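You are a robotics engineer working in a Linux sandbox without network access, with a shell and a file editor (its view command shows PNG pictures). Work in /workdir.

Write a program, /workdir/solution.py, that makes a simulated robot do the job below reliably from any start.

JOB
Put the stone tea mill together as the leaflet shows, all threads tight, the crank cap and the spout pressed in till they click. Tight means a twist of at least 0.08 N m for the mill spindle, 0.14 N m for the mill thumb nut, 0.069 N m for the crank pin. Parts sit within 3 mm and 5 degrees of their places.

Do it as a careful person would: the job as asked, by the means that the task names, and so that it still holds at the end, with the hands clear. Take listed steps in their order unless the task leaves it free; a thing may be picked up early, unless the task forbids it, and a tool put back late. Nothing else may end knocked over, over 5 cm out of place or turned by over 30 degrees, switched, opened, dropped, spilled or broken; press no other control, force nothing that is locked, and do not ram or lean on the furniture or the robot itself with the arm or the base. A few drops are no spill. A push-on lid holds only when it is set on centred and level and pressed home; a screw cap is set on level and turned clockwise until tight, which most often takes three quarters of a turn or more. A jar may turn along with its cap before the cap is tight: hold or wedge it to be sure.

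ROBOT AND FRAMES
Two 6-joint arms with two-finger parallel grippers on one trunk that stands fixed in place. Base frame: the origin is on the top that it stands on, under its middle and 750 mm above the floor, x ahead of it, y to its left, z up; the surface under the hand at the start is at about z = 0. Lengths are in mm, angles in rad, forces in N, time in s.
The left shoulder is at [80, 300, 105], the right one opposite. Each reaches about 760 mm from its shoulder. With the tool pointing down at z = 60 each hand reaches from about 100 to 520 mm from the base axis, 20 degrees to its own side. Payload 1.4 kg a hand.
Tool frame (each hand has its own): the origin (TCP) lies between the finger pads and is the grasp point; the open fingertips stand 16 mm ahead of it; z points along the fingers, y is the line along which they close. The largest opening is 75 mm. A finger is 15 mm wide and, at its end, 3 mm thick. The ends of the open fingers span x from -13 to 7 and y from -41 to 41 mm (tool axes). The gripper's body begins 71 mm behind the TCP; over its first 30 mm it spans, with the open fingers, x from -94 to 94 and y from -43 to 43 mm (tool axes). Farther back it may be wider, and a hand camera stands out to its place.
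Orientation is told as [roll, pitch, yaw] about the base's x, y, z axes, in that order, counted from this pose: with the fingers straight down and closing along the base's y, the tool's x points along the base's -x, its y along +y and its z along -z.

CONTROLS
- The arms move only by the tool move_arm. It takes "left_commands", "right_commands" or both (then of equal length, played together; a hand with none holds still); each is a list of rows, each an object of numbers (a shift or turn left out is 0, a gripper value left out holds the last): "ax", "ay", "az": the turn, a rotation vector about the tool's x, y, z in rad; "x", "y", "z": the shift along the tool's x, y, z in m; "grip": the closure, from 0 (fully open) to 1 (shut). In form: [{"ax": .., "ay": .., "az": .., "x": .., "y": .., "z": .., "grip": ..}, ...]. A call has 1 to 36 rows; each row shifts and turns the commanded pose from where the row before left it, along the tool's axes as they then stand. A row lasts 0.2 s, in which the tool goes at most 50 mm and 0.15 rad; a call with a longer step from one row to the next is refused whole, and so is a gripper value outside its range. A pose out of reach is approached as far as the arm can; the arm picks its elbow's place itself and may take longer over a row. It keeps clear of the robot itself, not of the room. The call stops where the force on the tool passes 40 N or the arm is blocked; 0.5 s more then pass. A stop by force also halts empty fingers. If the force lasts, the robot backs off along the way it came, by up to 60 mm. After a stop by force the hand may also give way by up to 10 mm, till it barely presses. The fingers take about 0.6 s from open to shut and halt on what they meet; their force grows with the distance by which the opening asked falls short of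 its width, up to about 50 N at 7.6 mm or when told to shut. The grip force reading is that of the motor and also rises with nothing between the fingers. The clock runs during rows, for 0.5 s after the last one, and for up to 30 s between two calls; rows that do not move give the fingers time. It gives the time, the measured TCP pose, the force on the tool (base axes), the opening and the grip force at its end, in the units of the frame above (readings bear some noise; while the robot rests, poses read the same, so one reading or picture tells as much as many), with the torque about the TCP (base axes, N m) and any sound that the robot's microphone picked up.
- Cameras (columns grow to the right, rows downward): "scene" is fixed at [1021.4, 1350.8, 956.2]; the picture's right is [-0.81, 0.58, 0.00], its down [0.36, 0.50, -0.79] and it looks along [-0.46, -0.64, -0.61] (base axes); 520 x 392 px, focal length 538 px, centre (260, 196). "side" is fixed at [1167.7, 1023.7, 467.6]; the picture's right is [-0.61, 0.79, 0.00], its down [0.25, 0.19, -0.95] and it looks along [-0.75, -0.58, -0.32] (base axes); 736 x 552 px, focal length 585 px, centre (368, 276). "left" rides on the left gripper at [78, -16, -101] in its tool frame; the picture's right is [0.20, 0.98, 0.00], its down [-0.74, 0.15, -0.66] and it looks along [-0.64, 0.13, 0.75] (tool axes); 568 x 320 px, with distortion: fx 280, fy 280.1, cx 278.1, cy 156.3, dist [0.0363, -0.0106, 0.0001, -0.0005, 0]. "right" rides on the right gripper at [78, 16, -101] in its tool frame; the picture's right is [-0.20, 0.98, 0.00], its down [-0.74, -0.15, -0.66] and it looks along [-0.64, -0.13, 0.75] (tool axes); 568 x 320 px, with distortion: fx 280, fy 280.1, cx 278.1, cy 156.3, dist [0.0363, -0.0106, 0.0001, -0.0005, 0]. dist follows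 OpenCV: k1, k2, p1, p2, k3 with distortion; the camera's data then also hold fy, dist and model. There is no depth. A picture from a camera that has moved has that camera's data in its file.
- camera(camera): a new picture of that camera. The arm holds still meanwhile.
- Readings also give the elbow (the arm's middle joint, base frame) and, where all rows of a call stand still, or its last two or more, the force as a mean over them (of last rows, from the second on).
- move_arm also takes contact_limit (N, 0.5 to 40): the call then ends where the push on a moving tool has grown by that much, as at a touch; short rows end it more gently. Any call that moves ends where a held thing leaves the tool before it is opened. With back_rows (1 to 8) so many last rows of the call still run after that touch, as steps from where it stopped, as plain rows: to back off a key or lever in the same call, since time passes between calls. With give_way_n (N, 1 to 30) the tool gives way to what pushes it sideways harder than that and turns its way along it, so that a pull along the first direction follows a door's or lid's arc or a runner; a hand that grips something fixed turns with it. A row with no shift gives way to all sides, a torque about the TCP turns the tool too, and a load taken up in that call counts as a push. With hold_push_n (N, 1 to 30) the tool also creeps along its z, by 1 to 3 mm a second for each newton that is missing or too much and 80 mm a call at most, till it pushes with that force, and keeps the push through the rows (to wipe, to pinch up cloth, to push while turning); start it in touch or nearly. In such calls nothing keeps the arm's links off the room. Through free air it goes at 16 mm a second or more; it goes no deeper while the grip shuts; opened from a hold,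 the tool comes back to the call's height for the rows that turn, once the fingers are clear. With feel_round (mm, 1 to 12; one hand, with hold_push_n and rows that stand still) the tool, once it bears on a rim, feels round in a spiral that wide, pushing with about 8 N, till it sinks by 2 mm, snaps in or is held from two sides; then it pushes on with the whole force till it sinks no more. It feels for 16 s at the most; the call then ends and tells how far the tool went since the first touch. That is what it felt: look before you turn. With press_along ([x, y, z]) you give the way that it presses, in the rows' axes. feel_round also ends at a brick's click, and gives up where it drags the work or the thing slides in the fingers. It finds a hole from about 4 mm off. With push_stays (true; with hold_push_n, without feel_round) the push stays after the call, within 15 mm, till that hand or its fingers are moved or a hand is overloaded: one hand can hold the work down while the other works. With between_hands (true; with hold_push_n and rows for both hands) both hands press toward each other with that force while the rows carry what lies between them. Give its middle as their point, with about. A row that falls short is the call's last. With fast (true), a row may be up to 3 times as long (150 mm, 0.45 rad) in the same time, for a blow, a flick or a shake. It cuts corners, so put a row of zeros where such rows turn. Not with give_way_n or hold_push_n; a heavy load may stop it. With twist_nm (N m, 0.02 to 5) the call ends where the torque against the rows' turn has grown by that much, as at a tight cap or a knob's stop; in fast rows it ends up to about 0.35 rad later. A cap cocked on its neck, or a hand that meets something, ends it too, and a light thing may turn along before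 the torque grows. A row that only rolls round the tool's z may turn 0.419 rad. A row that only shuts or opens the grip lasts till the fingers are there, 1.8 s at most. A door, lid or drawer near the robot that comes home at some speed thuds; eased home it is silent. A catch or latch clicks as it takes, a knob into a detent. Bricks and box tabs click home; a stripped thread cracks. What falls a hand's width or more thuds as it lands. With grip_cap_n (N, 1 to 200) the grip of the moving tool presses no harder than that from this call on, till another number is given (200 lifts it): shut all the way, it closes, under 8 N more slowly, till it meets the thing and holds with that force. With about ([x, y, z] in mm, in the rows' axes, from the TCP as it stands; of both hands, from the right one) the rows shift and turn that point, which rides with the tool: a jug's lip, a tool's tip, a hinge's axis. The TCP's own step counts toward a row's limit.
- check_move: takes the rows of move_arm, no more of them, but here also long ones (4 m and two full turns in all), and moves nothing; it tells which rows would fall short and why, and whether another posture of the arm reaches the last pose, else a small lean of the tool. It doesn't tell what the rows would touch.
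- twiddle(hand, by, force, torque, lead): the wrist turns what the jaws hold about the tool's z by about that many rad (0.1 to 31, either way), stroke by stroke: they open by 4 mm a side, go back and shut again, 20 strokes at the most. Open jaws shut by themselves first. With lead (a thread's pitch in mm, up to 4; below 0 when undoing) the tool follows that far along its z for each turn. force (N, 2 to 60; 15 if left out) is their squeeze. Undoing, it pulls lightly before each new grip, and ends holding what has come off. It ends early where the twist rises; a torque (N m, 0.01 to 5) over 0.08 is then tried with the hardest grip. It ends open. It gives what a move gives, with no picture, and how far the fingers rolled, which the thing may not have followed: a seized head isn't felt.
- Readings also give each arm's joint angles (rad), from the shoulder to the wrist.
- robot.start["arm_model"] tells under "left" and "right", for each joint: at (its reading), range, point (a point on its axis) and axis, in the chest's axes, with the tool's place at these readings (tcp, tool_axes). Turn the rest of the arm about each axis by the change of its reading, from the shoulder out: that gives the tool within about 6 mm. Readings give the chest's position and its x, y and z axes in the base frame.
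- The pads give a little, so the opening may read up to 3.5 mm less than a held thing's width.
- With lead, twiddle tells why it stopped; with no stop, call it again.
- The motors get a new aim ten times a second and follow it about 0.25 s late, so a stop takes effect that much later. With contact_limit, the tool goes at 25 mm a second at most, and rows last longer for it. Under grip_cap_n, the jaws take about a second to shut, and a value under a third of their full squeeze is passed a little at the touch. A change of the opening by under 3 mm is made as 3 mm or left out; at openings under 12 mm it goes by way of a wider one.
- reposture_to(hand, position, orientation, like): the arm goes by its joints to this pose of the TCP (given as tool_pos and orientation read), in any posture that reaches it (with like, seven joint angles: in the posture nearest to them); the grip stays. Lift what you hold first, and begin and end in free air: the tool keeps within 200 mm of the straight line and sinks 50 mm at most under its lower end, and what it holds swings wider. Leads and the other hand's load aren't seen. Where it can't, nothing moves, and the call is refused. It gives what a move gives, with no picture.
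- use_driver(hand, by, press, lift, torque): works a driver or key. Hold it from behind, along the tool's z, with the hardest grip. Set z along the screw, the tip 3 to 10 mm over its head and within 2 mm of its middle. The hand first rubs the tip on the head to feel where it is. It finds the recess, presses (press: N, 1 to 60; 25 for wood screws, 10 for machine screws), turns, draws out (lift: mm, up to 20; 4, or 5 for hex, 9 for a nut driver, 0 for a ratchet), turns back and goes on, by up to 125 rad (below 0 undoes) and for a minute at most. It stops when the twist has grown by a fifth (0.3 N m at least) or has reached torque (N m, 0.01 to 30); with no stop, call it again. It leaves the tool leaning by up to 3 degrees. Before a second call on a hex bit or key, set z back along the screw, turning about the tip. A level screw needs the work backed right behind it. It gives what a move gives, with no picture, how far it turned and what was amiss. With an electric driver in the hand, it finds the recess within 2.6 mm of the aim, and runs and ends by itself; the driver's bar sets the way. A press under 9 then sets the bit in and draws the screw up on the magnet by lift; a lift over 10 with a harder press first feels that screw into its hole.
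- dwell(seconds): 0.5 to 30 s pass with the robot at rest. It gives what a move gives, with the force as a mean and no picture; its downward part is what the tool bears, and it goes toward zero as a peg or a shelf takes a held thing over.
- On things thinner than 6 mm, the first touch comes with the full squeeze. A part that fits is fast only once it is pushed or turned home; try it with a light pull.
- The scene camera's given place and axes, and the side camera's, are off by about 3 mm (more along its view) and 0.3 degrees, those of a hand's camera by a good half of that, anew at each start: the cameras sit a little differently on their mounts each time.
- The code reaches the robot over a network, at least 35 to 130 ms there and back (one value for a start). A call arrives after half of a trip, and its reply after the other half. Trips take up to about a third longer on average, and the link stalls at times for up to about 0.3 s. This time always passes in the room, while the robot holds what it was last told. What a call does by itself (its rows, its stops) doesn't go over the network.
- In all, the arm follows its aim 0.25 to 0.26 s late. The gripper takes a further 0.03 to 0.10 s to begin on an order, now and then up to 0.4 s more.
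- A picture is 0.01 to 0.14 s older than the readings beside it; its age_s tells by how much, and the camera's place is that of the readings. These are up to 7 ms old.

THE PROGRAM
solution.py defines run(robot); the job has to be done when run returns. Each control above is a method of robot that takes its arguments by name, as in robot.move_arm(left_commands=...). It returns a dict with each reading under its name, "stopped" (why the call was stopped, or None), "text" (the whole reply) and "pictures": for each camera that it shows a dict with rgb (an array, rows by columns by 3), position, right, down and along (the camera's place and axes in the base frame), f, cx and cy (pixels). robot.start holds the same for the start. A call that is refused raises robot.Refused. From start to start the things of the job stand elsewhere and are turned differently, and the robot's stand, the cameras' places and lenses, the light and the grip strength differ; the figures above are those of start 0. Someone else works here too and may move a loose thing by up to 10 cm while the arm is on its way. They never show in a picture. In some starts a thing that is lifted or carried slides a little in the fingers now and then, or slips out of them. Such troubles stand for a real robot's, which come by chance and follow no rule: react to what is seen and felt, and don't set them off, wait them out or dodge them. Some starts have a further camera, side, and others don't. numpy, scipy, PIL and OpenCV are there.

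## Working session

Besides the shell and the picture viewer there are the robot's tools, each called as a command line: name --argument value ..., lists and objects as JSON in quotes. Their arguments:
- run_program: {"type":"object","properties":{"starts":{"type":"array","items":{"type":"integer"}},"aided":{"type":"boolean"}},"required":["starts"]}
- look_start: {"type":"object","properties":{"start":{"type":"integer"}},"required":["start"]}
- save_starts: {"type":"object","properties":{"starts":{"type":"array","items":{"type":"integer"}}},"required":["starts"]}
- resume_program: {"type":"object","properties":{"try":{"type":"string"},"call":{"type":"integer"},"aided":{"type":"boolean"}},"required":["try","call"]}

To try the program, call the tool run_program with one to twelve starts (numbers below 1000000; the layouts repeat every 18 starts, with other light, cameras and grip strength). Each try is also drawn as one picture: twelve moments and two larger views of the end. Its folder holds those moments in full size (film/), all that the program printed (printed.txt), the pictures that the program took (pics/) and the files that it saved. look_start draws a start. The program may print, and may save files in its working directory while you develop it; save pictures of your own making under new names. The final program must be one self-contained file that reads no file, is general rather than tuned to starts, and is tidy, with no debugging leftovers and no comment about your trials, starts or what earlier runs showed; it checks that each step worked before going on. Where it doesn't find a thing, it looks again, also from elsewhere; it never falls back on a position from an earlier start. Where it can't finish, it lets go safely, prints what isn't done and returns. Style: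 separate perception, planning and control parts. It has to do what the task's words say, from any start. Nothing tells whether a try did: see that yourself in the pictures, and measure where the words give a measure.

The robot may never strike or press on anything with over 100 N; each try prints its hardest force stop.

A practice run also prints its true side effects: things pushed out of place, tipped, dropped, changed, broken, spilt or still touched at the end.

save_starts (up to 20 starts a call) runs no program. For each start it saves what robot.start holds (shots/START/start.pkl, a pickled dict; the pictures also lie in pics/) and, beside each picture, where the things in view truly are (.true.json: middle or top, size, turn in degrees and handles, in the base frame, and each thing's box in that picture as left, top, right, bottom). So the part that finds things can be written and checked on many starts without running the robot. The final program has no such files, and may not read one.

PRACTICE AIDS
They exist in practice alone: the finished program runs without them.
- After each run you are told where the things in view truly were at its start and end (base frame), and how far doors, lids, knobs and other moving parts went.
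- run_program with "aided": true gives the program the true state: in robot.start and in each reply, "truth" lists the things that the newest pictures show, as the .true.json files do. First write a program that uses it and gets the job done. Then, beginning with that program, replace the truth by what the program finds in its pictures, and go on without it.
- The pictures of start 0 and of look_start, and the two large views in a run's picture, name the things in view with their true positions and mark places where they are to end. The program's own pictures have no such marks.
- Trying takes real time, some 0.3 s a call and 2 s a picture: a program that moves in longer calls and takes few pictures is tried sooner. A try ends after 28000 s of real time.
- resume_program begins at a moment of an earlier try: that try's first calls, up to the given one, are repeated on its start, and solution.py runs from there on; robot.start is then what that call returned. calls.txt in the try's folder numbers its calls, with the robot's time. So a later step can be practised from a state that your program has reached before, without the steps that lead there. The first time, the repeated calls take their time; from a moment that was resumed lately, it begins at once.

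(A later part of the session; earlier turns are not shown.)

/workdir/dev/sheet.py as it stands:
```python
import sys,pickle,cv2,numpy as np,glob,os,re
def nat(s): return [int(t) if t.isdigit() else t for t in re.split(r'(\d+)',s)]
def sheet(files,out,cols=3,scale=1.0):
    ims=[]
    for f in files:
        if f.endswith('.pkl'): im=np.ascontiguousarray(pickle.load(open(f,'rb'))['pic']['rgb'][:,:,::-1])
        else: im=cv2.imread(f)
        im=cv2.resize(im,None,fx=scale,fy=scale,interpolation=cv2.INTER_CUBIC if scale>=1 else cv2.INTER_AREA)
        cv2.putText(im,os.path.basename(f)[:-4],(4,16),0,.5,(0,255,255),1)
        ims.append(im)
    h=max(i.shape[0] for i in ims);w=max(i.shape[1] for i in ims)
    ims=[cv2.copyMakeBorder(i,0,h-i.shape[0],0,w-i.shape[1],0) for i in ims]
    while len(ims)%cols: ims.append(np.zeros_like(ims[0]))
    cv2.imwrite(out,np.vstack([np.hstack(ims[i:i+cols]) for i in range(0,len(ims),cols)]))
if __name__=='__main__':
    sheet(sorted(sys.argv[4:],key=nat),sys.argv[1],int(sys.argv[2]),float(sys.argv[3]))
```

run_program --starts '[96,97,98,99,100,101,102,103,104,105,106,107]'

```text
start 96: the program ran to its end; ended at 1270 s after 804 calls; force stops 0; side effects: none; picture: runs/030_start96/film.png
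truly, at the start (base frame, mm): mill base middle [304.0, 593.0, 55.0], turned 92.0 degrees; brass sleeve middle [286.0, 411.0, 30.0], turned 84.0 degrees; runner stone middle [461.0, 833.0, 23.0], turned -69.0 degrees; crank grip middle [354.0, 404.0, 32.0], turned 84.0 degrees; copper hopper middle [91.0, 676.0, 25.0], turned 54.0 degrees; hopper lid middle [169.0, 817.0, 17.0], turned 93.0 degrees; powder bowl middle [430.0, 214.0, 17.0], turned 99.0 degrees; powder sieve middle [318.0, 237.0, 9.0], turned 88.0 degrees; mill spindle middle [279.0, 344.0, 40.0], turned 84.0 degrees; mill thumb nut middle [414.0, 330.0, 18.0], turned 84.0 degrees; crank pin middle [347.0, 337.0, 43.0], turned 84.0 degrees; crank cap middle [421.0, 397.0, 18.0], turned 84.0 degrees; bamboo spout middle [448.0, 583.0, 9.0], turned 126.0 degrees; paper cup middle [388.0, -192.0, 73.0], turned 100.0 degrees; peg board middle [350.0, 370.0, 10.0], turned 84.0 degrees; paper cup middle [397.0, 47.0, 73.0], turned 102.0 degrees
truly, at the end (base frame, mm): mill base middle [203.0, 578.0, 55.0], turned 142.0 degrees; brass sleeve middle [235.0, 554.0, 120.0], turned 156.0 degrees; runner stone middle [252.0, 539.0, 123.0], turned 140.0 degrees; crank grip middle [296.0, 503.0, 160.0], turned 140.0 degrees; copper hopper middle [235.0, 554.0, 157.0], turned 59.0 degrees; hopper lid middle [236.0, 555.0, 192.0], turned 118.0 degrees; powder bowl middle [137.0, 631.0, 29.0], turned -74.0 degrees; powder sieve middle [137.0, 631.0, 48.0], turned 94.0 degrees; mill spindle middle [235.0, 553.0, 130.0], turned 157.0 degrees; mill thumb nut middle [235.0, 553.0, 156.0], turned -173.0 degrees; crank pin middle [296.0, 503.0, 159.0], turned 150.0 degrees; crank cap middle [296.0, 503.0, 191.0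], turned 169.0 degrees; bamboo spout middle [171.0, 604.0, 73.0], turned 141.0 degrees; peg board middle [349.0, 369.0, 10.0], turned 84.0 degrees; paper cup middle [388.0, -192.0, 73.0], turned 100.0 degrees; paper cup middle [397.0, 47.0, 73.0], turned 102.0 degrees
TROUBLE powder bowl | the left arm stopped in row 2 (left hand): the arm was blocked (hand on something outside); the commanded pose | call 644 in inner.swing.shove.go
TROUBLE powder bowl | the mill base isn't where it was | call 649 in inner.swing.shove.look
TROUBLE powder bowl | the left arm stopped in row 2 (left hand): the arm was blocked (hand on something outside); the commanded pose | call 675 in inner.swing.shove.go
The mill is put together.

start 97: the program ran to its end; ended at 1079 s after 702 calls; force stops 0; side effects: none; picture: runs/030_start97/film.png
truly, at the start (base frame, mm): mill base middle [299.0, -403.0, 55.0], turned -93.0 degrees; brass sleeve middle [330.0, -189.0, 30.0], turned -90.0 degrees; runner stone middle [246.0, -647.0, 23.0], turned 88.0 degrees; crank grip middle [262.0, -189.0, 32.0], turned -90.0 degrees; copper hopper middle [503.0, -525.0, 25.0], turned -76.0 degrees; hopper lid middle [445.0, -619.0, 17.0], turned -124.0 degrees; powder bowl middle [199.0, -43.0, 17.0], turned -92.0 degrees; powder sieve middle [281.0, -29.0, 9.0], turned -95.0 degrees; mill spindle middle [330.0, -121.0, 40.0], turned -90.0 degrees; mill thumb nut middle [194.0, -121.0, 18.0], turned -90.0 degrees; crank pin middle [262.0, -121.0, 43.0], turned -90.0 degrees; crank cap middle [194.0, -189.0, 18.0], turned -90.0 degrees; bamboo spout middle [152.0, -475.0, 9.0], turned -64.0 degrees; paper cup middle [212.0, 392.0, 73.0], turned -80.0 degrees; peg board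 middle [262.0, -155.0, 10.0], turned -90.0 degrees; paper cup middle [203.0, 153.0, 73.0], turned -78.0 degrees
truly, at the end (base frame, mm): mill base middle [298.0, -403.0, 55.0], turned -93.0 degrees; brass sleeve middle [300.0, -363.0, 120.0], turned -138.0 degrees; runner stone middle [303.0, -341.0, 123.0], turned -94.0 degrees; crank grip middle [307.0, -284.0, 160.0], turned -102.0 degrees; copper hopper middle [301.0, -363.0, 157.0], turned -64.0 degrees; hopper lid middle [301.0, -363.0, 192.0], turned -126.0 degrees; powder bowl middle [293.0, -487.0, 29.0], turned 83.0 degrees; powder sieve middle [293.0, -487.0, 48.0], turned 96.0 degrees; mill spindle middle [301.0, -363.0, 130.0], turned -137.0 degrees; mill thumb nut middle [301.0, -363.0, 156.0], turned -154.0 degrees; crank pin middle [307.0, -284.0, 159.0], turned -123.0 degrees; crank cap middle [307.0, -284.0, 191.0], turned -163.0 degrees; bamboo spout middle [296.0, -445.0, 73.0], turned -94.0 degrees; paper cup middle [212.0, 392.0, 73.0], turned -80.0 degrees; paper cup middle [203.0, 153.0, 73.0], turned -78.0 degrees; peg board middle [260.0, -155.0, 10.0], turned -90.0 degrees
TROUBLE hopper lid | the right arm stopped in row 2 (right hand): the held thing left the tool; the commanded pose is now the measu | call 579 in inner.bring.pick.lift.go
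The mill is put together.

start 98: the program ran to its end; ended at 1228 s after 785 calls; force stops 0; side effects: none; picture: runs/030_start98/film.png
truly, at the start (base frame, mm): mill base middle [296.0, -142.0, 55.0], turned -92.0 degrees; brass sleeve middle [317.0, 33.0, 30.0], turned -98.0 degrees; runner stone middle [197.0, -396.0, 23.0], turned 100.0 degrees; crank grip middle [250.0, 43.0, 32.0], turned -98.0 degrees; copper hopper middle [475.0, -289.0, 25.0], turned -106.0 degrees; hopper lid middle [420.0, -382.0, 17.0], turned -96.0 degrees; powder bowl middle [194.0, 248.0, 17.0], turned -67.0 degrees; powder sieve middle [282.0, 205.0, 9.0], turned -90.0 degrees; mill spindle middle [327.0, 101.0, 40.0], turned -98.0 degrees; mill thumb nut middle [192.0, 120.0, 18.0], turned -98.0 degrees; crank pin middle [260.0, 110.0, 43.0], turned -98.0 degrees; crank cap middle [183.0, 53.0, 18.0], turned -98.0 degrees; bamboo spout middle [157.0, -222.0, 9.0], turned -67.0 degrees; paper cup middle [203.0, 403.0, 73.0], turned -78.0 degrees; peg board middle [255.0, 77.0, 10.0], turned -98.0 degrees; leaflet middle [703.0, -127.0, 133.0], turned -88.0 degrees
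truly, at the end (base frame, mm): mill base middle [296.0, -143.0, 55.0], turned -92.0 degrees; brass sleeve middle [297.0, -102.0, 120.0], turned -107.0 degrees; runner stone middle [298.0, -80.0, 123.0], turned -93.0 degrees; crank grip middle [301.0, -22.0, 160.0], turned -56.0 degrees; copper hopper middle [297.0, -102.0, 157.0], turned -63.0 degrees; hopper lid middle [296.0, -102.0, 192.0], turned -38.0 degrees; powder bowl middle [293.0, -226.0, 29.0], turned -85.0 degrees; powder sieve middle [293.0, -226.0, 48.0], turned -93.0 degrees; mill spindle middle [297.0, -103.0, 130.0], turned -109.0 degrees; mill thumb nut middle [297.0, -103.0, 156.0], turned -123.0 degrees; crank pin middle [301.0, -22.0, 159.0], turned -117.0 degrees; crank cap middle [301.0, -22.0, 191.0], turned -117.0 degrees; bamboo spout middle [294.0, -184.0, 73.0], turned -92.0 degrees; paper cup middle [203.0, 403.0, 73.0], turned -78.0 degrees; paper cup middle [212.0, 642.0, 73.0], turned -80.0 degrees
TROUBLE runner stone | the runner stone isn't where it was | call 200 in inner.bring.pick.reach_for.look
The mill is put together.

start 99: the program ran to its end; ended at 2213 s after 1247 calls; force stops 0; side effects: none; picture: runs/030_start99/film.png
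truly, at the start (base frame, mm): mill base middle [308.0, 574.0, 55.0], turned 91.0 degrees; brass sleeve middle [270.0, 389.0, 30.0], turned 90.0 degrees; runner stone middle [432.0, 839.0, 23.0], turned -115.0 degrees; crank grip middle [338.0, 389.0, 32.0], turned 90.0 degrees; copper hopper middle [137.0, 708.0, 25.0], turned 58.0 degrees; hopper lid middle [157.0, 875.0, 17.0], turned 113.0 degrees; powder bowl middle [404.0, 215.0, 17.0], turned 117.0 degrees; powder sieve middle [318.0, 245.0, 9.0], turned 90.0 degrees; mill spindle middle [270.0, 321.0, 40.0], turned 90.0 degrees; mill thumb nut middle [406.0, 321.0, 18.0], turned 90.0 degrees; crank pin middle [338.0, 321.0, 43.0], turned 90.0 degrees; crank cap middle [406.0, 389.0, 18.0], turned 90.0 degrees; bamboo spout middle [445.0, 550.0, 9.0], turned 116.0 degrees; paper cup middle [388.0, -192.0, 73.0], turned 100.0 degrees; peg board middle [338.0, 355.0, 10.0], turned 90.0 degrees; paper cup middle [397.0, 47.0, 73.0], turned 102.0 degrees
truly, at the end (base frame, mm): mill base middle [220.0, 556.0, 55.0], turned 131.0 degrees; brass sleeve middle [246.0, 527.0, 120.0], turned 130.0 degrees; runner stone middle [261.0, 509.0, 123.0], turned 130.0 degrees; crank grip middle [298.0, 466.0, 160.0], turned 140.0 degrees; copper hopper middle [247.0, 527.0, 157.0], turned 68.0 degrees; hopper lid middle [247.0, 528.0, 192.0], turned 124.0 degrees; powder bowl middle [165.0, 621.0, 29.0], turned -69.0 degrees; powder sieve middle [165.0, 621.0, 48.0], turned -110.0 degrees; mill spindle middle [246.0, 526.0, 130.0], turned 147.0 degrees; mill thumb nut middle [246.0, 526.0, 156.0], turned 161.0 degrees; crank pin middle [298.0, 466.0, 159.0], turned 155.0 degrees; crank cap middle [298.0, 466.0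, 191.0], turned 169.0 degrees; bamboo spout middle [445.0, 550.0, 9.0], turned 116.0 degrees; peg board middle [341.0, 350.0, 10.0], turned 92.0 degrees; paper cup middle [388.0, -192.0, 73.0], turned 100.0 degrees; paper cup middle [397.0, 47.0, 73.0], turned 102.0 degrees
TROUBLE mill thumb nut | something is in the left hand's way | call 447 in inner.screw.settle
TROUBLE crank pin | the crank pin doesn't get tight | call 723 in inner.screw
TROUBLE bamboo spout | the bamboo spout isn't to be found | call 1114 in inner
TROUBLE bamboo spout | the bamboo spout isn't to be found | call 1183 in inner
TROUBLE bamboo spout | the bamboo spout isn't to be found | call 1244 in inner
Stopped at the bamboo spout: the bamboo spout isn't to be found.
Not fitted: bamboo spout.

start 100: the program ran to its end; ended at 1369 s after 802 calls; force stops 0; side effects: none; picture: runs/030_start100/film.png
truly, at the start (base frame, mm): mill base middle [313.0, -133.0, 55.0], turned -89.0 degrees; brass sleeve middle [315.0, 62.0, 30.0], turned -87.0 degrees; runner stone middle [205.0, -365.0, 23.0], turned 90.0 degrees; crank grip middle [247.0, 58.0, 32.0], turned -87.0 degrees; copper hopper middle [454.0, -244.0, 25.0], turned -111.0 degrees; hopper lid middle [488.0, -338.0, 17.0], turned -106.0 degrees; powder bowl middle [199.0, 227.0, 17.0], turned -106.0 degrees; powder sieve middle [282.0, 241.0, 9.0], turned -86.0 degrees; mill spindle middle [311.0, 129.0, 40.0], turned -87.0 degrees; mill thumb nut middle [175.0, 121.0, 18.0], turned -87.0 degrees; crank pin middle [243.0, 125.0, 43.0], turned -87.0 degrees; crank cap middle [180.0, 53.0, 18.0], turned -87.0 degrees; bamboo spout middle [158.0, -219.0, 9.0], turned -64.0 degrees; paper cup middle [203.0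, 403.0, 73.0], turned -78.0 degrees; leaflet middle [666.0, -254.0, 133.0], turned -89.0 degrees; peg board middle [245.0, 91.0, 10.0], turned -87.0 degrees
truly, at the end (base frame, mm): mill base middle [313.0, -133.0, 55.0], turned -89.0 degrees; brass sleeve middle [312.0, -94.0, 120.0], turned -89.0 degrees; runner stone middle [313.0, -70.0, 123.0], turned -90.0 degrees; crank grip middle [313.0, -13.0, 160.0], turned -90.0 degrees; copper hopper middle [312.0, -93.0, 157.0], turned -80.0 degrees; hopper lid middle [312.0, -92.0, 192.0], turned -59.0 degrees; powder bowl middle [315.0, -217.0, 29.0], turned -120.0 degrees; powder sieve middle [315.0, -216.0, 48.0], turned -100.0 degrees; mill spindle middle [313.0, -93.0, 130.0], turned -105.0 degrees; mill thumb nut middle [313.0, -93.0, 156.0], turned -120.0 degrees; crank pin middle [314.0, -13.0, 159.0], turned -105.0 degrees; crank cap middle [314.0, -13.0, 191.0], turned -104.0 degrees; bamboo spout middle [314.0, -175.0, 73.0], turned -90.0 degrees; paper cup middle [203.0, 403.0, 73.0], turned -78.0 degrees; leaflet middle [666.0, -254.0, 133.0], turned -89.0 degrees
TROUBLE bamboo spout | the right arm has no clear way | call 754 in inner.bring.pick.reach_for.travel
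The mill is put together.

start 101: the program ran to its end; ended at 1137 s after 718 calls; force stops 0; side effects: none; picture: runs/030_start101/film.png
truly, at the start (base frame, mm): mill base middle [304.0, -397.0, 55.0], turned -89.0 degrees; brass sleeve middle [320.0, -187.0, 30.0], turned -88.0 degrees; runner stone middle [212.0, -672.0, 23.0], turned 63.0 degrees; crank grip middle [252.0, -189.0, 32.0], turned -88.0 degrees; copper hopper middle [451.0, -537.0, 25.0], turned -97.0 degrees; hopper lid middle [433.0, -705.0, 17.0], turned -78.0 degrees; powder bowl middle [157.0, -25.0, 17.0], turned -66.0 degrees; powder sieve middle [256.0, -1.0, 9.0], turned -94.0 degrees; mill spindle middle [317.0, -119.0, 40.0], turned -88.0 degrees; mill thumb nut middle [182.0, -124.0, 18.0], turned -88.0 degrees; crank pin middle [250.0, -121.0, 43.0], turned -88.0 degrees; crank cap middle [184.0, -192.0, 18.0], turned -88.0 degrees; bamboo spout middle [184.0, -435.0, 9.0], turned -88.0 degrees; paper cup middle [212.0, 392.0, 73.0], turned -80.0 degrees; peg board middle [251.0, -155.0, 10.0], turned -88.0 degrees; paper cup middle [203.0, 153.0, 73.0], turned -78.0 degrees
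truly, at the end (base frame, mm): mill base middle [304.0, -397.0, 55.0], turned -89.0 degrees; brass sleeve middle [302.0, -357.0, 120.0], turned -118.0 degrees; runner stone middle [303.0, -334.0, 123.0], turned -90.0 degrees; crank grip middle [303.0, -277.0, 160.0], turned -84.0 degrees; copper hopper middle [303.0, -356.0, 157.0], turned -80.0 degrees; hopper lid middle [304.0, -356.0, 192.0], turned -44.0 degrees; powder sieve middle [304.0, -480.0, 48.0], turned 87.0 degrees; mill spindle middle [303.0, -357.0, 130.0], turned -131.0 degrees; mill thumb nut middle [303.0, -357.0, 156.0], turned -134.0 degrees; crank pin middle [303.0, -277.0, 159.0], turned -130.0 degrees; crank cap middle [303.0, -277.0, 191.0], turned -70.0 degrees; bamboo spout middle [305.0, -438.0, 73.0], turned -89.0 degrees; paper cup middle [212.0, 392.0, 73.0], turned -80.0 degrees; paper cup middle [203.0, 153.0, 73.0], turned -78.0 degrees; peg board middle [249.0, -156.0, 10.0], turned -88.0 degrees; leaflet middle [693.0, -355.0, 133.0], turned -90.0 degrees
The mill is put together.

start 102: the program ran to its end; ended at 1196 s after 765 calls; force stops 0; side effects: none; picture: runs/030_start102/film.png
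truly, at the start (base frame, mm): mill base middle [316.0, -195.0, 55.0], turned -89.0 degrees; brass sleeve middle [312.0, -4.0, 30.0], turned -85.0 degrees; runner stone middle [190.0, -455.0, 23.0], turned 104.0 degrees; crank grip middle [244.0, -9.0, 32.0], turned -85.0 degrees; copper hopper middle [477.0, -362.0, 25.0], turned -96.0 degrees; hopper lid middle [456.0, -455.0, 17.0], turned -118.0 degrees; powder bowl middle [202.0, 197.0, 17.0], turned -107.0 degrees; powder sieve middle [282.0, 155.0, 9.0], turned -90.0 degrees; mill spindle middle [307.0, 64.0, 40.0], turned -85.0 degrees; mill thumb nut middle [171.0, 53.0, 18.0], turned -85.0 degrees; crank pin middle [239.0, 58.0, 43.0], turned -85.0 degrees; crank cap middle [177.0, -15.0, 18.0], turned -85.0 degrees; bamboo spout middle [168.0, -165.0, 9.0], turned -121.0 degrees; paper cup middle [203.0, 353.0, 73.0], turned -78.0 degrees; leaflet middle [693.0, -190.0, 133.0], turned -90.0 degrees; peg board middle [242.0, 24.0, 10.0], turned -85.0 degrees
truly, at the end (base frame, mm): mill base middle [316.0, -195.0, 55.0], turned -89.0 degrees; runner stone middle [314.0, -132.0, 123.0], turned -89.0 degrees; crank grip middle [314.0, -74.0, 160.0], turned -85.0 degrees; copper hopper middle [314.0, -154.0, 157.0], turned -49.0 degrees; hopper lid middle [314.0, -154.0, 192.0], turned -71.0 degrees; powder bowl middle [318.0, -279.0, 29.0], turned -108.0 degrees; powder sieve middle [317.0, -279.0, 48.0], turned -89.0 degrees; mill spindle middle [315.0, -155.0, 130.0], turned -104.0 degrees; mill thumb nut middle [315.0, -155.0, 156.0], turned -120.0 degrees; crank pin middle [314.0, -74.0, 159.0], turned -100.0 degrees; crank cap middle [314.0, -74.0, 191.0], turned -100.0 degrees; bamboo spout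 middle [317.0, -236.0, 73.0], turned -88.0 degrees; paper cup middle [203.0, 353.0, 73.0], turned -78.0 degrees
TROUBLE runner stone | the runner stone isn't where it was | call 179 in inner.bring.pick.reach_for.look
The mill is put together.

start 103: the program ran to its end; ended at 1245 s after 734 calls; force stops 0; side effects: none; picture: runs/030_start103/film.png
truly, at the start (base frame, mm): mill base middle [256.0, -143.0, 55.0], turned -89.0 degrees; brass sleeve middle [266.0, 38.0, 30.0], turned -87.0 degrees; runner stone middle [182.0, -379.0, 23.0], turned 102.0 degrees; crank grip middle [198.0, 35.0, 32.0], turned -87.0 degrees; copper hopper middle [363.0, -328.0, 25.0], turned -111.0 degrees; hopper lid middle [375.0, -459.0, 17.0], turned -120.0 degrees; powder bowl middle [20.0, 139.0, 17.0], turned -61.0 degrees; powder sieve middle [188.0, 217.0, 9.0], turned -81.0 degrees; mill spindle middle [262.0, 106.0, 40.0], turned -87.0 degrees; mill thumb nut middle [126.0, 99.0, 18.0], turned -87.0 degrees; crank pin middle [194.0, 103.0, 43.0], turned -87.0 degrees; crank cap middle [130.0, 31.0, 18.0], turned -87.0 degrees; bamboo spout middle [101.0, -177.0, 9.0], turned -80.0 degrees; leaflet middle [622.0, -192.0, 133.0], turned -90.0 degrees; paper cup middle [153.0, 403.0, 73.0], turned -78.0 degrees; peg board middle [196.0, 69.0, 10.0], turned -87.0 degrees
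truly, at the end (base frame, mm): mill base middle [256.0, -143.0, 55.0], turned -88.0 degrees; brass sleeve middle [255.0, -103.0, 120.0], turned -88.0 degrees; runner stone middle [255.0, -80.0, 123.0], turned -90.0 degrees; crank grip middle [255.0, -23.0, 160.0], turned -13.0 degrees; copper hopper middle [255.0, -103.0, 157.0], turned -64.0 degrees; hopper lid middle [256.0, -102.0, 192.0], turned -44.0 degrees; powder bowl middle [258.0, -227.0, 29.0], turned -109.0 degrees; powder sieve middle [258.0, -227.0, 48.0], turned -97.0 degrees; mill spindle middle [255.0, -103.0, 130.0], turned -104.0 degrees; crank pin middle [254.0, -23.0, 159.0], turned -102.0 degrees; crank cap middle [254.0, -23.0, 191.0], turned -104.0 degrees; bamboo spout middle [257.0, -184.0, 73.0], turned -87.0 degrees; paper cup middle [153.0, 403.0, 73.0], turned -78.0 degrees; paper cup middle [162.0, 642.0, 73.0], turned -80.0 degrees; leaflet middle [622.0, -192.0, 133.0], turned -90.0 degrees
The mill is put together.

start 104: the program ran to its end; ended at 1216 s after 788 calls; force stops 0; side effects: none; picture: runs/030_start104/film.png
truly, at the start (base frame, mm): mill base middle [292.0, 508.0, 55.0], turned 86.0 degrees; brass sleeve middle [282.0, 299.0, 30.0], turned 86.0 degrees; runner stone middle [388.0, 747.0, 23.0], turned -107.0 degrees; crank grip middle [350.0, 295.0, 32.0], turned 86.0 degrees; copper hopper middle [215.0, 690.0, 25.0], turned 90.0 degrees; hopper lid middle [204.0, 770.0, 17.0], turned 95.0 degrees; powder bowl middle [516.0, 180.0, 17.0], turned 112.0 degrees; powder sieve middle [362.0, 140.0, 9.0], turned 104.0 degrees; mill spindle middle [278.0, 231.0, 40.0], turned 86.0 degrees; mill thumb nut middle [413.0, 223.0,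 18.0], turned 86.0 degrees; crank pin middle [345.0, 227.0, 43.0], turned 86.0 degrees; crank cap middle [418.0, 290.0, 18.0], turned 86.0 degrees; bamboo spout middle [470.0, 516.0, 9.0], turned 117.0 degrees; paper cup middle [388.0, -292.0, 73.0], turned 100.0 degrees; peg board middle [348.0, 261.0, 10.0], turned 86.0 degrees; paper cup middle [397.0, -53.0, 73.0], turned 102.0 degrees
truly, at the end (base frame, mm): mill base middle [225.0, 496.0, 55.0], turned 118.0 degrees; brass sleeve middle [244.0, 461.0, 120.0], turned 147.0 degrees; runner stone middle [254.0, 441.0, 123.0], turned 117.0 degrees; crank grip middle [280.0, 390.0, 160.0], turned 144.0 degrees; copper hopper middle [244.0, 462.0, 157.0], turned 87.0 degrees; hopper lid middle [245.0, 463.0, 192.0], turned 17.0 degrees; powder bowl middle [186.0, 570.0, 29.0], turned -88.0 degrees; powder sieve middle [186.0, 571.0, 48.0], turned -82.0 degrees; mill spindle middle [244.0, 461.0, 130.0], turned 148.0 degrees; mill thumb nut middle [244.0, 461.0, 156.0], turned 178.0 degrees; crank pin middle [280.0, 390.0, 159.0], turned 160.0 degrees; crank cap middle [280.0, 390.0, 191.0], turned 156.0 degrees; bamboo spout middle [206.0, 533.0, 73.0], turned 118.0 degrees; paper cup middle [388.0, -292.0, 73.0], turned 100.0 degrees; peg board middle [346.0, 261.0, 10.0], turned 86.0 degrees; paper cup middle [397.0, -53.0, 73.0], turned 102.0 degrees
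The mill is put together.

start 105: the program ran to its end; ended at 1205 s after 736 calls; force stops 0; side effects: none; picture: runs/030_start105/film.png
truly, at the start (base frame, mm): mill base middle [308.0, -125.0, 55.0], turned -94.0 degrees; brass sleeve middle [330.0, 61.0, 30.0], turned -90.0 degrees; runner stone middle [199.0, -406.0, 23.0], turned 96.0 degrees; crank grip middle [262.0, 61.0, 32.0], turned -90.0 degrees; copper hopper middle [425.0, -307.0, 25.0], turned -89.0 degrees; hopper lid middle [444.0, -403.0, 17.0], turned -67.0 degrees; powder bowl middle [92.0, 136.0, 17.0], turned -99.0 degrees; powder sieve middle [157.0, 225.0, 9.0], turned -114.0 degrees; mill spindle middle [330.0, 129.0, 40.0], turned -90.0 degrees; mill thumb nut middle [194.0, 129.0, 18.0], turned -90.0 degrees; crank pin middle [262.0, 129.0, 43.0], turned -90.0 degrees; crank cap middle [194.0, 61.0, 18.0], turned -90.0 degrees; bamboo spout middle [160.0, -207.0, 9.0], turned -62.0 degrees; paper cup middle [203.0, 403.0, 73.0], turned -78.0 degrees; peg board middle [262.0, 95.0, 10.0], turned -90.0 degrees; leaflet middle [619.0, -142.0, 133.0], turned -89.0 degrees
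truly, at the end (base frame, mm): mill base middle [308.0, -125.0, 55.0], turned -94.0 degrees; brass sleeve middle [311.0, -85.0, 120.0], turned -94.0 degrees; runner stone middle [313.0, -63.0, 123.0], turned -94.0 degrees; crank grip middle [317.0, -6.0, 160.0], turned -34.0 degrees; copper hopper middle [311.0, -85.0, 157.0], turned -49.0 degrees; hopper lid middle [311.0, -85.0, 192.0], turned -11.0 degrees; powder bowl middle [302.0, -208.0, 29.0], turned -140.0 degrees; powder sieve middle [302.0, -208.0, 48.0], turned 154.0 degrees; mill spindle middle [311.0, -85.0, 130.0], turned -110.0 degrees; mill thumb nut middle [311.0, -85.0, 156.0], turned -126.0 degrees; crank pin middle [317.0, -6.0, 159.0], turned -94.0 degrees; crank cap middle [317.0, -6.0, 191.0], turned -110.0 degrees; bamboo spout middle [305.0, -166.0, 73.0], turned -94.0 degrees; paper cup middle [203.0, 403.0, 73.0], turned -78.0 degrees; paper cup middle [212.0, 642.0, 73.0], turned -80.0 degrees; leaflet middle [619.0, -142.0, 133.0], turned -89.0 degrees
TROUBLE powder sieve | the right arm has no clear way | call 648 in inner.bring.pick.reach_for.travel
TROUBLE bamboo spout | the right arm has no clear way | call 688 in inner.bring.pick.reach_for.travel
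The mill is put together.

start 106: the program ran to its end; ended at 1232 s after 794 calls; force stops 0; side effects: none; picture: runs/030_start106/film.png
truly, at the start (base frame, mm): mill base middle [302.0, -102.0, 55.0], turned -88.0 degrees; brass sleeve middle [311.0, 91.0, 30.0], turned -92.0 degrees; runner stone middle [212.0, -350.0, 23.0], turned 115.0 degrees; crank grip middle [243.0, 94.0, 32.0], turned -92.0 degrees; copper hopper middle [459.0, -272.0, 25.0], turned -109.0 degrees; hopper lid middle [440.0, -404.0, 17.0], turned -99.0 degrees; powder bowl middle [179.0, 241.0, 17.0], turned -92.0 degrees; powder sieve middle [274.0, 302.0, 9.0], turned -72.0 degrees; mill spindle middle [313.0, 159.0, 40.0], turned -92.0 degrees; mill thumb nut middle [177.0, 164.0, 18.0], turned -92.0 degrees; crank pin middle [245.0, 162.0, 43.0], turned -92.0 degrees; crank cap middle [175.0, 96.0, 18.0], turned -92.0 degrees; bamboo spout middle [136.0, -53.0, 9.0], turned -112.0 degrees; peg board middle [244.0, 128.0, 10.0], turned -92.0 degrees; paper cup middle [203.0, 453.0, 73.0], turned -78.0 degrees; leaflet middle [697.0, -141.0, 133.0], turned -92.0 degrees
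truly, at the end (base frame, mm): mill base middle [302.0, -102.0, 55.0], turned -88.0 degrees; brass sleeve middle [301.0, -62.0, 120.0], turned -88.0 degrees; runner stone middle [301.0, -39.0, 123.0], turned -88.0 degrees; crank grip middle [299.0, 18.0, 160.0], turned -81.0 degrees; copper hopper middle [302.0, -62.0, 157.0], turned -61.0 degrees; hopper lid middle [302.0, -62.0, 192.0], turned -62.0 degrees; powder bowl middle [307.0, -186.0, 29.0], turned -151.0 degrees; powder sieve middle [307.0, -186.0, 48.0], turned -84.0 degrees; mill spindle middle [301.0, -62.0, 130.0], turned -118.0 degrees; mill thumb nut middle [301.0, -62.0, 156.0], turned -152.0 degrees; crank pin middle [299.0, 18.0, 159.0], turned -115.0 degrees; crank cap middle [299.0, 18.0, 191.0], turned -113.0 degrees; bamboo spout middle [304.0, -144.0, 73.0], turned -87.0 degrees; paper cup middle [203.0, 453.0, 73.0], turned -78.0 degrees; paper cup middle [212.0, 692.0, 73.0], turned -80.0 degrees; peg board middle [244.0, 127.0, 10.0], turned -92.0 degrees
TROUBLE mill thumb nut | the right arm stopped in row 1 (right hand): the held thing left the tool; the commanded pose is now the measu | call 230 in inner.bring.set_on.travel
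TROUBLE hopper lid | the right arm stopped in row 10 (right hand): the held thing left the tool; the commanded pose is now the meas | call 635 in inner.bring.set_on.travel
TROUBLE bamboo spout | the right arm is at the end of its reach | call 725 in inner.bring.pick.reach_for.go
TROUBLE bamboo spout | the right arm has no clear way | call 732 in inner.bring.pick.reach_for.travel
TROUBLE bamboo spout | the bamboo spout isn't where it was | call 740 in inner.bring.pick.reach_for.look
The mill is put together.

start 107: the program ran to its end; ended at 1205 s after 781 calls; force stops 0; side effects: none; picture: runs/030_start107/film.png
truly, at the start (base frame, mm): mill base middle [298.0, -104.0, 55.0], turned -90.0 degrees; brass sleeve middle [317.0, 68.0, 30.0], turned -90.0 degrees; runner stone middle [192.0, -333.0, 23.0], turned 86.0 degrees; crank grip middle [249.0, 68.0, 32.0], turned -90.0 degrees; copper hopper middle [459.0, -250.0, 25.0], turned -66.0 degrees; hopper lid middle [428.0, -359.0, 17.0], turned -109.0 degrees; powder bowl middle [167.0, 231.0, 17.0], turned -82.0 degrees; powder sieve middle [280.0, 230.0, 9.0], turned -75.0 degrees; mill spindle middle [317.0, 136.0, 40.0], turned -90.0 degrees; mill thumb nut middle [181.0, 136.0, 18.0], turned -90.0 degrees; crank pin middle [249.0, 136.0, 43.0], turned -90.0 degrees; crank cap middle [181.0, 68.0, 18.0], turned -90.0 degrees; bamboo spout middle [103.0, -50.0, 9.0], turned -54.0 degrees; paper cup middle [203.0, 453.0, 73.0], turned -78.0 degrees; peg board middle [249.0, 102.0, 10.0], turned -90.0 degrees; leaflet middle [696.0, -140.0, 133.0], turned -90.0 degrees
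truly, at the end (base frame, mm): mill base middle [298.0, -104.0, 55.0], turned -90.0 degrees; brass sleeve middle [298.0, -65.0, 120.0], turned -45.0 degrees; runner stone middle [299.0, -42.0, 123.0], turned -91.0 degrees; crank grip middle [299.0, 16.0, 160.0], turned -31.0 degrees; copper hopper middle [299.0, -64.0, 157.0], turned -34.0 degrees; hopper lid middle [299.0, -64.0, 192.0], turned -49.0 degrees; powder bowl middle [300.0, -188.0, 29.0], turned -136.0 degrees; powder sieve middle [300.0, -188.0, 48.0], turned -89.0 degrees; mill spindle middle [298.0, -64.0, 130.0], turned -105.0 degrees; mill thumb nut middle [298.0, -64.0, 156.0], turned -120.0 degrees; crank pin middle [299.0, 16.0, 159.0], turned -105.0 degrees; crank cap middle [299.0, 16.0, 191.0], turned -115.0 degrees; bamboo spout middle [299.0, -146.0, 73.0], turned -89.0 degrees; paper cup middle [203.0, 453.0, 73.0], turned -78.0 degrees; paper cup middle [212.0, 692.0, 73.0], turned -80.0 degrees; peg board middle [248.0, 102.0, 10.0], turned -90.0 degrees
TROUBLE runner stone | the right arm stopped in row 8 (right hand): the held thing left the tool; the commanded pose is now the measu | call 178 in inner.bring.set_on.travel
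The mill is put together.
```

```bash
cd /workdir; L=runs/030_start99/log.txt; grep -n "=====\|TROUBLE\|DONE\|DOUBT" $L | cut -c1-170 | tail -60
```

```text
66:===== 0 mill spindle
182:DONE mill spindle call 206 t 469 in mill (0.0,0.0,100.0) yaw 0
184:===== 1 brass sleeve
219:DONE brass sleeve call 233 t 499 in mill (0.0,-0.1,100.2) yaw -0
221:===== 2 runner stone
303:DONE runner stone call 326 t 695 in mill (0.1,-0.2,100.1) yaw 5
305:===== 3 mill thumb nut
434:TROUBLE mill thumb nut | something is in the left hand's way | call 447 in inner.screw.settle
472:DONE mill thumb nut call 483 t 951 in mill (0.1,-0.2,147.6) yaw -0
474:===== 4 crank pin
747:TROUBLE crank pin | the crank pin doesn't get tight | call 723 in inner.screw
804:DONE crank pin call 771 t 1386 in mill (-72.9,33.6,126.6) yaw -25
806:===== 5 crank grip
844:DONE crank grip call 798 t 1419 in mill (-72.1,33.7,138.9) yaw -25
846:===== 6 crank cap
886:DONE crank cap call 828 t 1456 in mill (-71.9,33.6,183.3) yaw -25
888:===== 7 copper hopper
964:DONE copper hopper call 892 t 1532 in mill (0.1,0.5,131.9) yaw -1
966:===== 8 hopper lid
985:        DOUBT bamboo spout
1003:DONE hopper lid call 921 t 1570 in mill (-0.0,0.4,175.5) yaw -1
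1005:===== 9 powder bowl
1121:DONE powder bowl call 1025 t 1700 in mill (124.0,0.0,12.0) yaw 0
1123:===== 10 powder sieve
1188:DONE powder sieve call 1079 t 1760 in mill (124.4,-0.7,39.6) yaw 0
1190:===== 11 bamboo spout
1214:        DOUBT mill base
1215:        DOUBT peg board
1216:        DOUBT paper cup
1217:        DOUBT leaflet
1218:        DOUBT other paper cup
1219:TROUBLE bamboo spout | the bamboo spout isn't to be found | call 1114 in inner
1266:        DOUBT mill base
1267:        DOUBT peg board
1268:        DOUBT paper cup
1269:        DOUBT leaflet
1270:        DOUBT other paper cup
1271:TROUBLE bamboo spout | the bamboo spout isn't to be found | call 1183 in inner
1313:        DOUBT mill base
1314:        DOUBT peg board
1315:        DOUBT paper cup
1316:        DOUBT leaflet
1317:        DOUBT other paper cup
1318:TROUBLE bamboo spout | the bamboo spout isn't to be found | call 1244 in inner
```

```bash
cd /workdir; L=runs/030_start99/log.txt; grep -n "scan" $L | cut -c1-260 | head -60
```

```text
1:   0        scan base!0.99(309,539) board!0.97(340,362) stone?0.90(422,824) hopper?0.86(136,712) lid?0.91(156,880) bowl- sieve?0.55(321,251) spout?0.74(445,557) cup?0.70(393,-180) leaflet!1.03(-97,643) cup?0.47(-32,679) cpu6.9
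4:   3        scan base!0.99(310,539) board!0.97(341,361) stone?0.93(423,824) hopper?0.86(137,712) lid?0.94(157,880) bowl?0.72(408,221) sieve?0.62(323,251) spout?0.74(447,556) cup?1.07(402,55) leaflet!1.03(-96,643) cup?0.84(394,-181) cpu4.1
6:   6        scan base!0.99(310,538) board!0.97(341,360) stone?0.93(423,823) hopper!0.83(138,711) lid?0.94(157,879) bowl?0.72(407,220) sieve?0.62(322,250) spout?0.71(446,555) cup?1.07(401,54) leaflet!1.03(-96,642) cup?0.84(393,-183) cpu4.0
8:   9        scan base!0.99(308,538) board!0.97(339,360) stone?0.93(422,823) hopper!0.83(137,711) lid?0.94(156,879) bowl?0.59(405,220) sieve!0.70(319,250) spout- cup?1.07(399,54) leaflet!1.03(-98,643) cup?0.84(391,-183) cpu3.9
10:  12        scan base!0.99(308,538) board!0.97(339,360) stone?0.93(422,823) hopper!0.83(137,711) lid?0.94(156,879) bowl?0.56(404,220) sieve!0.70(319,250) spout- cup!0.93(397,54) leaflet!1.03(-98,643) cup?0.84(390,-183) cpu3.5
12:  15        scan base!0.99(308,538) board!0.97(339,360) stone?0.93(422,823) hopper!0.83(136,711) lid?0.94(156,879) bowl?0.56(404,220) sieve!0.70(319,250) spout- cup!0.93(397,54) leaflet!1.03(-97,643) cup?0.84(390,-183) cpu2.5
14:  18        scan base!0.99(308,538) board!0.97(339,360) stone?0.93(422,823) hopper!0.83(136,711) lid?0.73(156,878) bowl?0.56(404,220) sieve!0.70(319,250) spout- cup!0.93(397,54) leaflet!1.03(-97,643) cup?0.84(390,-183) cpu3.0
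16:  21        scan base!0.99(308,538) board!0.97(338,360) stone?0.93(421,823) hopper!0.83(136,711) lid?0.73(156,878) bowl- sieve!0.70(319,250) spout?0.50(686,251) cup!0.93(397,54) leaflet!1.03(-97,643) cup?0.84(390,-183) cpu2.8
18:  24        scan base!0.99(308,538) board!0.97(338,360) stone?0.93(422,823) hopper!0.83(136,711) lid?0.73(156,878) bowl- sieve!0.70(319,250) spout?0.50(686,251) cup!0.93(397,54) leaflet!1.03(-97,643) cup?0.84(390,-183) cpu2.3
20:  27        scan base!0.99(308,538) board!0.97(338,360) stone?0.93(422,823) hopper!0.83(136,711) lid?0.73(156,878) bowl- sieve!0.70(319,250) spout?0.50(686,251) cup!0.93(397,54) leaflet!1.03(-97,643) cup?0.84(390,-183) cpu2.7
22:  30        scan base!0.99(308,538) board!0.97(338,360) stone?0.93(422,823) hopper!0.83(136,711) lid?0.96(157,878) bowl- sieve!0.70(318,250) spout?0.50(686,251) cup!0.93(397,54) leaflet!1.03(-97,643) cup?0.84(390,-183) cpu3.1
24:  33        scan base!0.99(308,538) board!0.97(338,360) stone?0.93(422,823) hopper!0.83(136,711) lid?0.96(157,878) bowl- sieve!0.70(318,250) spout?0.50(686,251) cup!0.93(397,54) leaflet!1.03(-97,643) cup?0.84(390,-183) cpu3.5
26:  36        scan base!0.99(308,538) board!0.97(338,360) stone?0.93(422,823) hopper!0.83(136,711) lid?0.96(157,878) bowl- sieve!0.70(318,250) spout?0.50(686,251) cup!0.93(397,54) leaflet!1.03(-97,643) cup?0.84(390,-183) cpu2.1
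29:  41        scan base!0.99(308,538) board!0.97(338,360) stone?0.93(422,823) hopper!0.83(136,711) lid?0.96(157,878) bowl- sieve!0.70(318,250) spout?0.50(686,251) cup!0.93(397,54) leaflet!1.03(-97,643) cup!0.94(387,-186) cpu3.6
31:  44        scan base!0.99(307,539) board!0.97(337,360) stone?0.93(421,824) hopper!0.83(136,712) lid?0.96(156,879) bowl?0.75(404,220) sieve!0.70(317,251) spout?0.68(445,557) cup!0.93(395,54) leaflet!1.03(-98,644) cup!0.94(384,-191) cpu3.3
33:  47        scan base!0.99(307,538) board!0.97(337,360) stone?0.93(421,823) hopper!0.83(136,712) lid?0.96(156,878) bowl!0.91(403,221) sieve!0.70(317,251) spout?0.68(445,556) cup!0.93(395,54) leaflet!1.03(-98,644) cup!0.94(385,-189) cpu2.5
36:  52        scan base!0.99(307,538) board!0.97(337,360) stone?0.93(421,823) hopper!0.83(136,712) lid?0.76(156,879) bowl!0.91(403,221) sieve!0.70(317,251) spout?0.68(445,556) cup!0.93(395,54) leaflet!1.03(-97,645) cup!0.94(385,-189) cpu2.6
38:  55        scan base!0.99(307,538) board!0.97(336,360) stone?0.93(421,823) hopper!0.83(135,712) lid?0.76(156,879) bowl!0.91(402,220) sieve!0.70(316,250) spout?0.68(444,556) cup!0.93(394,53) leaflet!1.03(-98,645) cup!0.94(385,-185) cpu1.6
40:  58        scan base!0.99(307,538) board!0.97(337,360) stone?0.93(421,823) hopper!0.83(135,712) lid?0.76(156,879) bowl!0.91(402,220) sieve!0.70(316,251) spout- cup!0.93(394,53) leaflet!1.03(-98,645) cup!0.94(385,-185) cpu2.1
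42:  61        scan base!0.99(307,538) board!0.97(337,360) stone?0.93(421,823) hopper!0.83(135,712) lid?0.76(156,879) bowl!0.91(402,220) sieve!0.70(316,250) spout?0.64(347,-811) cup!0.93(394,53) leaflet!1.03(-98,645) cup!0.94(385,-185) cpu1.6
44:  64        scan base!0.99(307,538) board!0.97(336,360) stone?0.93(421,823) hopper!0.83(135,712) lid?0.76(156,879) bowl!0.91(402,220) sieve!0.70(316,250) spout?0.64(347,-810) cup!0.93(394,53) leaflet!1.03(-98,645) cup!0.94(385,-185) cpu1.7
46:  67        scan base!0.99(307,538) board!0.97(337,360) stone?0.93(421,823) hopper!0.83(135,712) lid?0.76(156,879) bowl!0.91(402,220) sieve!0.70(316,250) spout?0.64(347,-810) cup!0.93(394,53) leaflet!1.03(-98,645) cup!0.94(385,-185) cpu3.1
49:  72        scan base!0.99(307,538) board!0.97(337,360) stone?0.93(421,823) hopper!0.83(135,712) lid?0.76(156,879) bowl!0.91(402,220) sieve!0.70(316,250) spout?0.64(347,-810) cup!0.93(394,53) leaflet!1.03(-98,645) cup!0.94(385,-185) cpu1.3
51:  75        scan base!0.99(307,538) board!0.97(337,360) stone?0.93(421,823) hopper!0.83(135,712) lid?0.76(156,879) bowl!0.91(402,220) sieve!0.70(316,250) spout?0.64(347,-810) cup!0.93(394,53) leaflet!1.03(-98,645) cup!0.94(385,-185) cpu3.0
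53:  78        scan base!0.99(307,538) board!0.97(337,360) stone?0.93(421,823) hopper!0.83(135,712) lid?0.76(156,879) bowl!0.91(402,220) sieve!0.70(316,250) spout?0.64(347,-810) cup!0.93(394,53) leaflet!1.03(-98,645) cup!0.94(385,-185) cpu2.8
55:  81        scan base!0.99(307,538) board!0.97(337,360) stone?0.93(421,823) hopper!0.83(135,712) lid?0.76(156,879) bowl!0.91(402,220) sieve!0.70(316,250) spout?0.64(347,-812) cup!0.93(394,53) leaflet!1.03(-98,645) cup!0.94(385,-186) cpu1.9
58:  86        scan base!0.99(307,538) board!0.97(336,360) stone?0.64(421,822) hopper!0.83(135,712) lid?0.76(156,879) bowl!0.91(402,220) sieve!0.70(316,250) spout?0.64(347,-812) cup!0.93(394,53) leaflet!1.03(-98,645) cup!0.94(385,-186) cpu4.5
60:  89        scan base!0.99(307,538) board!0.97(336,360) stone?0.64(421,822) hopper!0.83(135,712) lid?0.76(156,879) bowl!0.91(402,220) sieve!0.70(316,250) spout?0.64(348,-812) cup!0.93(394,54) leaflet!1.03(-98,645) cup!0.94(385,-186) cpu2.6
63:  94        scan base!0.99(306,538) board!0.97(336,360) stone?0.64(420,822) hopper!0.83(135,712) lid?0.76(155,879) bowl!0.91(401,220) sieve!0.70(315,250) spout?0.64(447,559) cup!0.93(393,53) leaflet!1.03(-98,645) cup!0.94(384,-186) cpu2.4
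65:  97        scan base!0.99(306,538) board!0.97(336,360) stone?0.67(420,820) hopper!0.83(135,712) lid?0.78(156,876) bowl!0.91(401,220) sieve!0.70(315,250) spout?0.64(446,559) cup!0.93(393,53) leaflet!1.03(-98,646) cup!0.94(384,-186) cpu2.5
223: 236        scan base!0.99(306,539) board!0.97(334,360) stone?0.67(420,824) hopper!0.83(134,713) lid?0.78(155,880) bowl!0.91(401,219) sieve!0.70(315,250) spout- cup!0.93(393,53) leaflet!1.03(-98,646) cup!0.94(383,-187) cpu2.5
225: 239        scan base!0.99(306,539) board!0.97(334,360) stone?0.67(420,824) hopper!0.83(134,713) lid?0.72(155,880) bowl!0.91(401,219) sieve!0.70(315,250) spout- cup!0.93(393,53) leaflet!1.03(-98,646) cup!0.94(383,-187) cpu1.8
227: 242        scan base!0.99(306,539) board!0.97(334,360) stone?0.67(420,824) hopper!0.83(134,713) lid?0.72(155,880) bowl!0.91(401,219) sieve!0.70(315,250) spout- cup!0.93(393,53) leaflet!1.03(-98,646) cup!0.94(383,-187) cpu1.8
229: 245        scan base!0.99(306,539) board!0.97(334,360) stone?0.67(420,824) hopper!0.83(134,713) lid?0.72(155,880) bowl!0.91(401,219) sieve!0.70(315,250) spout- cup!0.93(393,53) leaflet!1.03(-98,646) cup!0.94(383,-187) cpu2.3
231: 248        scan base!0.99(306,538) board!0.97(334,360) stone?0.92(421,823) hopper!0.83(134,712) lid?0.93(155,880) bowl!0.91(401,219) sieve!0.70(315,249) spout?0.73(443,555) cup!0.93(393,52) leaflet!1.03(-98,646) cup!0.94(384,-187) cpu2.1
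233: 251        scan base!0.99(306,538) board!0.97(334,360) stone?0.92(421,823) hopper!0.83(134,712) lid?0.93(155,880) bowl!0.91(401,219) sieve!0.70(315,250) spout?0.73(442,555) cup!0.93(393,52) leaflet!1.03(-99,646) cup!0.94(383,-187) cpu1.7
235: 254        scan base!0.99(306,538) board!0.97(334,360) stone?0.92(421,823) hopper!0.83(134,712) lid?0.93(155,880) bowl!0.91(401,219) sieve!0.70(315,250) spout?0.73(442,555) cup!0.93(393,52) leaflet!1.03(-99,646) cup!0.94(383,-187) cpu2.9
237: 257        scan base!0.99(306,538) board!0.97(334,360) stone?0.92(421,823) hopper!0.83(134,713) lid?0.93(155,880) bowl!0.91(401,219) sieve!0.70(315,250) spout?0.73(442,555) cup!0.93(393,52) leaflet!1.03(-98,646) cup!0.94(383,-187) cpu2.8
239: 260        scan base!0.99(306,538) board!0.97(334,360) stone?0.92(421,823) hopper!0.83(134,712) lid?0.93(155,880) bowl!0.91(401,219) sieve!0.70(315,250) spout?0.73(442,555) cup!0.93(393,52) leaflet!1.03(-98,646) cup!0.94(383,-187) cpu2.6
241: 263        scan base!0.99(306,538) board!0.97(334,360) stone?0.92(421,823) hopper!0.83(134,712) lid?0.93(155,880) bowl!0.91(401,219) sieve!0.70(315,250) spout?0.73(442,555) cup!0.93(393,52) leaflet!1.03(-98,646) cup!0.94(383,-187) cpu2.0
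244: 268        scan base!0.99(306,538) board!0.97(334,360) stone?0.92(421,823) hopper!0.83(134,712) lid?0.93(155,880) bowl!0.91(401,219) sieve!0.70(315,250) spout?0.73(442,555) cup!0.93(393,52) leaflet!1.03(-98,646) cup!0.94(383,-187) cpu2.6
246: 271        scan base!0.99(306,538) board!0.97(334,360) stone?0.92(421,823) hopper!0.83(134,712) lid?0.93(155,880) bowl!0.91(401,219) sieve!0.70(315,250) spout- cup!0.93(393,52) leaflet!1.03(-98,646) cup!0.94(383,-187) cpu2.4
249: 276        scan base!0.99(306,538) board!0.97(334,360) stone?0.92(421,823) hopper!0.83(134,712) lid?0.93(155,880) bowl!0.91(401,219) sieve!0.70(315,250) spout- cup!0.93(393,52) leaflet!1.03(-98,646) cup!0.94(383,-187) cpu1.8
252: 281        scan base!0.99(306,538) board!0.97(334,360) stone?0.92(421,823) hopper!0.83(134,712) lid?0.76(155,880) bowl!0.91(401,219) sieve!0.70(315,250) spout- cup!0.93(393,52) leaflet!1.03(-98,646) cup!0.94(383,-187) cpu2.1
968: 895        scan base!0.99(306,538) board!0.97(332,360) lid!0.83(155,880) bowl!0.91(401,219) sieve!0.70(315,250) spout?0.49(277,855) cup!0.93(393,52) leaflet!1.03(-99,646) cup!0.94(383,-187) cpu1.1
1007: 924        scan base!0.99(306,538) board!0.97(332,360) bowl!0.91(401,219) sieve!0.70(315,250) spout?0.49(277,855) cup!0.93(393,52) leaflet!1.03(-99,646) cup!0.94(383,-187) cpu1.2
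1009: 927        scan base!0.99(306,538) board!0.97(332,360) bowl!0.91(401,219) sieve!0.70(315,250) spout- cup!0.93(393,52) leaflet!1.03(-99,646) cup!0.94(383,-187) cpu1.5
1192:1082        scan base!0.99(244,531) board!0.97(332,360) spout- cup!0.93(393,52) leaflet!1.03(-99,646) cup!0.94(383,-187) cpu1.7
1194:1085        scan base!0.99(244,531) board!0.97(332,360) spout?0.45(309,259) cup!0.93(393,52) leaflet!1.03(-98,645) cup!0.94(383,-187) cpu1.0
1196:1088        scan base!0.99(244,531) board!0.97(332,360) spout- cup!0.93(393,52) leaflet!1.03(-98,645) cup!0.94(383,-187) cpu0.9
1198:1091        scan base!0.99(244,531) board!0.97(332,360) spout- cup!0.93(393,52) leaflet!1.03(-98,645) cup!0.94(383,-187) cpu0.7
1200:1094        scan base!0.99(244,531) board!1.07(338,355) spout?0.73(442,555) cup!0.93(393,52) leaflet!1.03(-99,645) cup!0.94(383,-187) cpu2.0
1202:1097        scan base!0.99(244,531) board!1.07(338,355) spout?0.73(442,555) cup!0.93(393,52) leaflet!1.03(-99,645) cup!0.94(383,-187) cpu0.8
1204:1100        scan base!0.99(244,531) board!1.07(338,355) spout?0.73(442,555) cup!0.93(393,52) leaflet!1.03(-99,645) cup!0.94(383,-187) cpu0.9
1206:1103        scan base!0.99(244,531) board!1.07(338,355) spout?0.73(442,555) cup!0.93(393,52) leaflet!1.03(-99,645) cup!0.94(383,-187) cpu1.0
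1208:1106        scan base!0.99(244,531) board!1.07(338,355) spout?0.73(442,555) cup!0.93(393,52) leaflet!1.03(-99,645) cup!0.94(383,-187) cpu0.9
1211:1111        scan base!0.99(244,531) board!1.07(338,354) spout- cup!0.93(393,52) leaflet!1.03(-99,645) cup!0.94(383,-187) cpu1.4
1213:1114        scan base!0.99(244,531) board!1.07(338,354) spout- cup!0.93(393,52) leaflet!1.03(-99,645) cup!0.94(383,-187) cpu1.6
1223:1118        scan base?0.99(244,531) board!1.05(338,354) spout- cup?0.93(393,52) leaflet?1.03(-99,645) cup?0.94(383,-187) cpu5.3
1226:1123        scan base?0.99(244,531) board!1.05(338,354) spout- cup!1.01(393,52) leaflet?1.03(-99,645) cup!1.05(383,-187) cpu2.8
```

```bash
cd /workdir; ls -la --time-style=full-iso runs/030_start*/log.txt | awk '{print $7,$9}' | cut -c1-8,19-; cd runs/030_start99; python3 ../../dev/sheet.py /tmp/a.jpg 3 1.0 v/0003.jpg v/0006.jpg v/0009.jpg v/0044.jpg v/0058.jpg v/0094.jpg v/0248.jpg v/0271.jpg v/1094.jpg v/1111.jpg v/0061.jpg v/0021.jpg
```

```text
13:10:42 runs/030_start100/log.txt
12:59:39 runs/030_start101/log.txt
13:01:27 runs/030_start102/log.txt
13:05:07 runs/030_start103/log.txt
13:07:59 runs/030_start104/log.txt
13:02:28 runs/030_start105/log.txt
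13:04:49 runs/030_start106/log.txt
13:04:39 runs/030_start107/log.txt
13:14:34 runs/030_start96/log.txt
12:52:45 runs/030_start97/log.txt
13:01:36 runs/030_start98/log.txt
13:58:11 runs/030_start99/log.txt
```

View /tmp/a.jpg

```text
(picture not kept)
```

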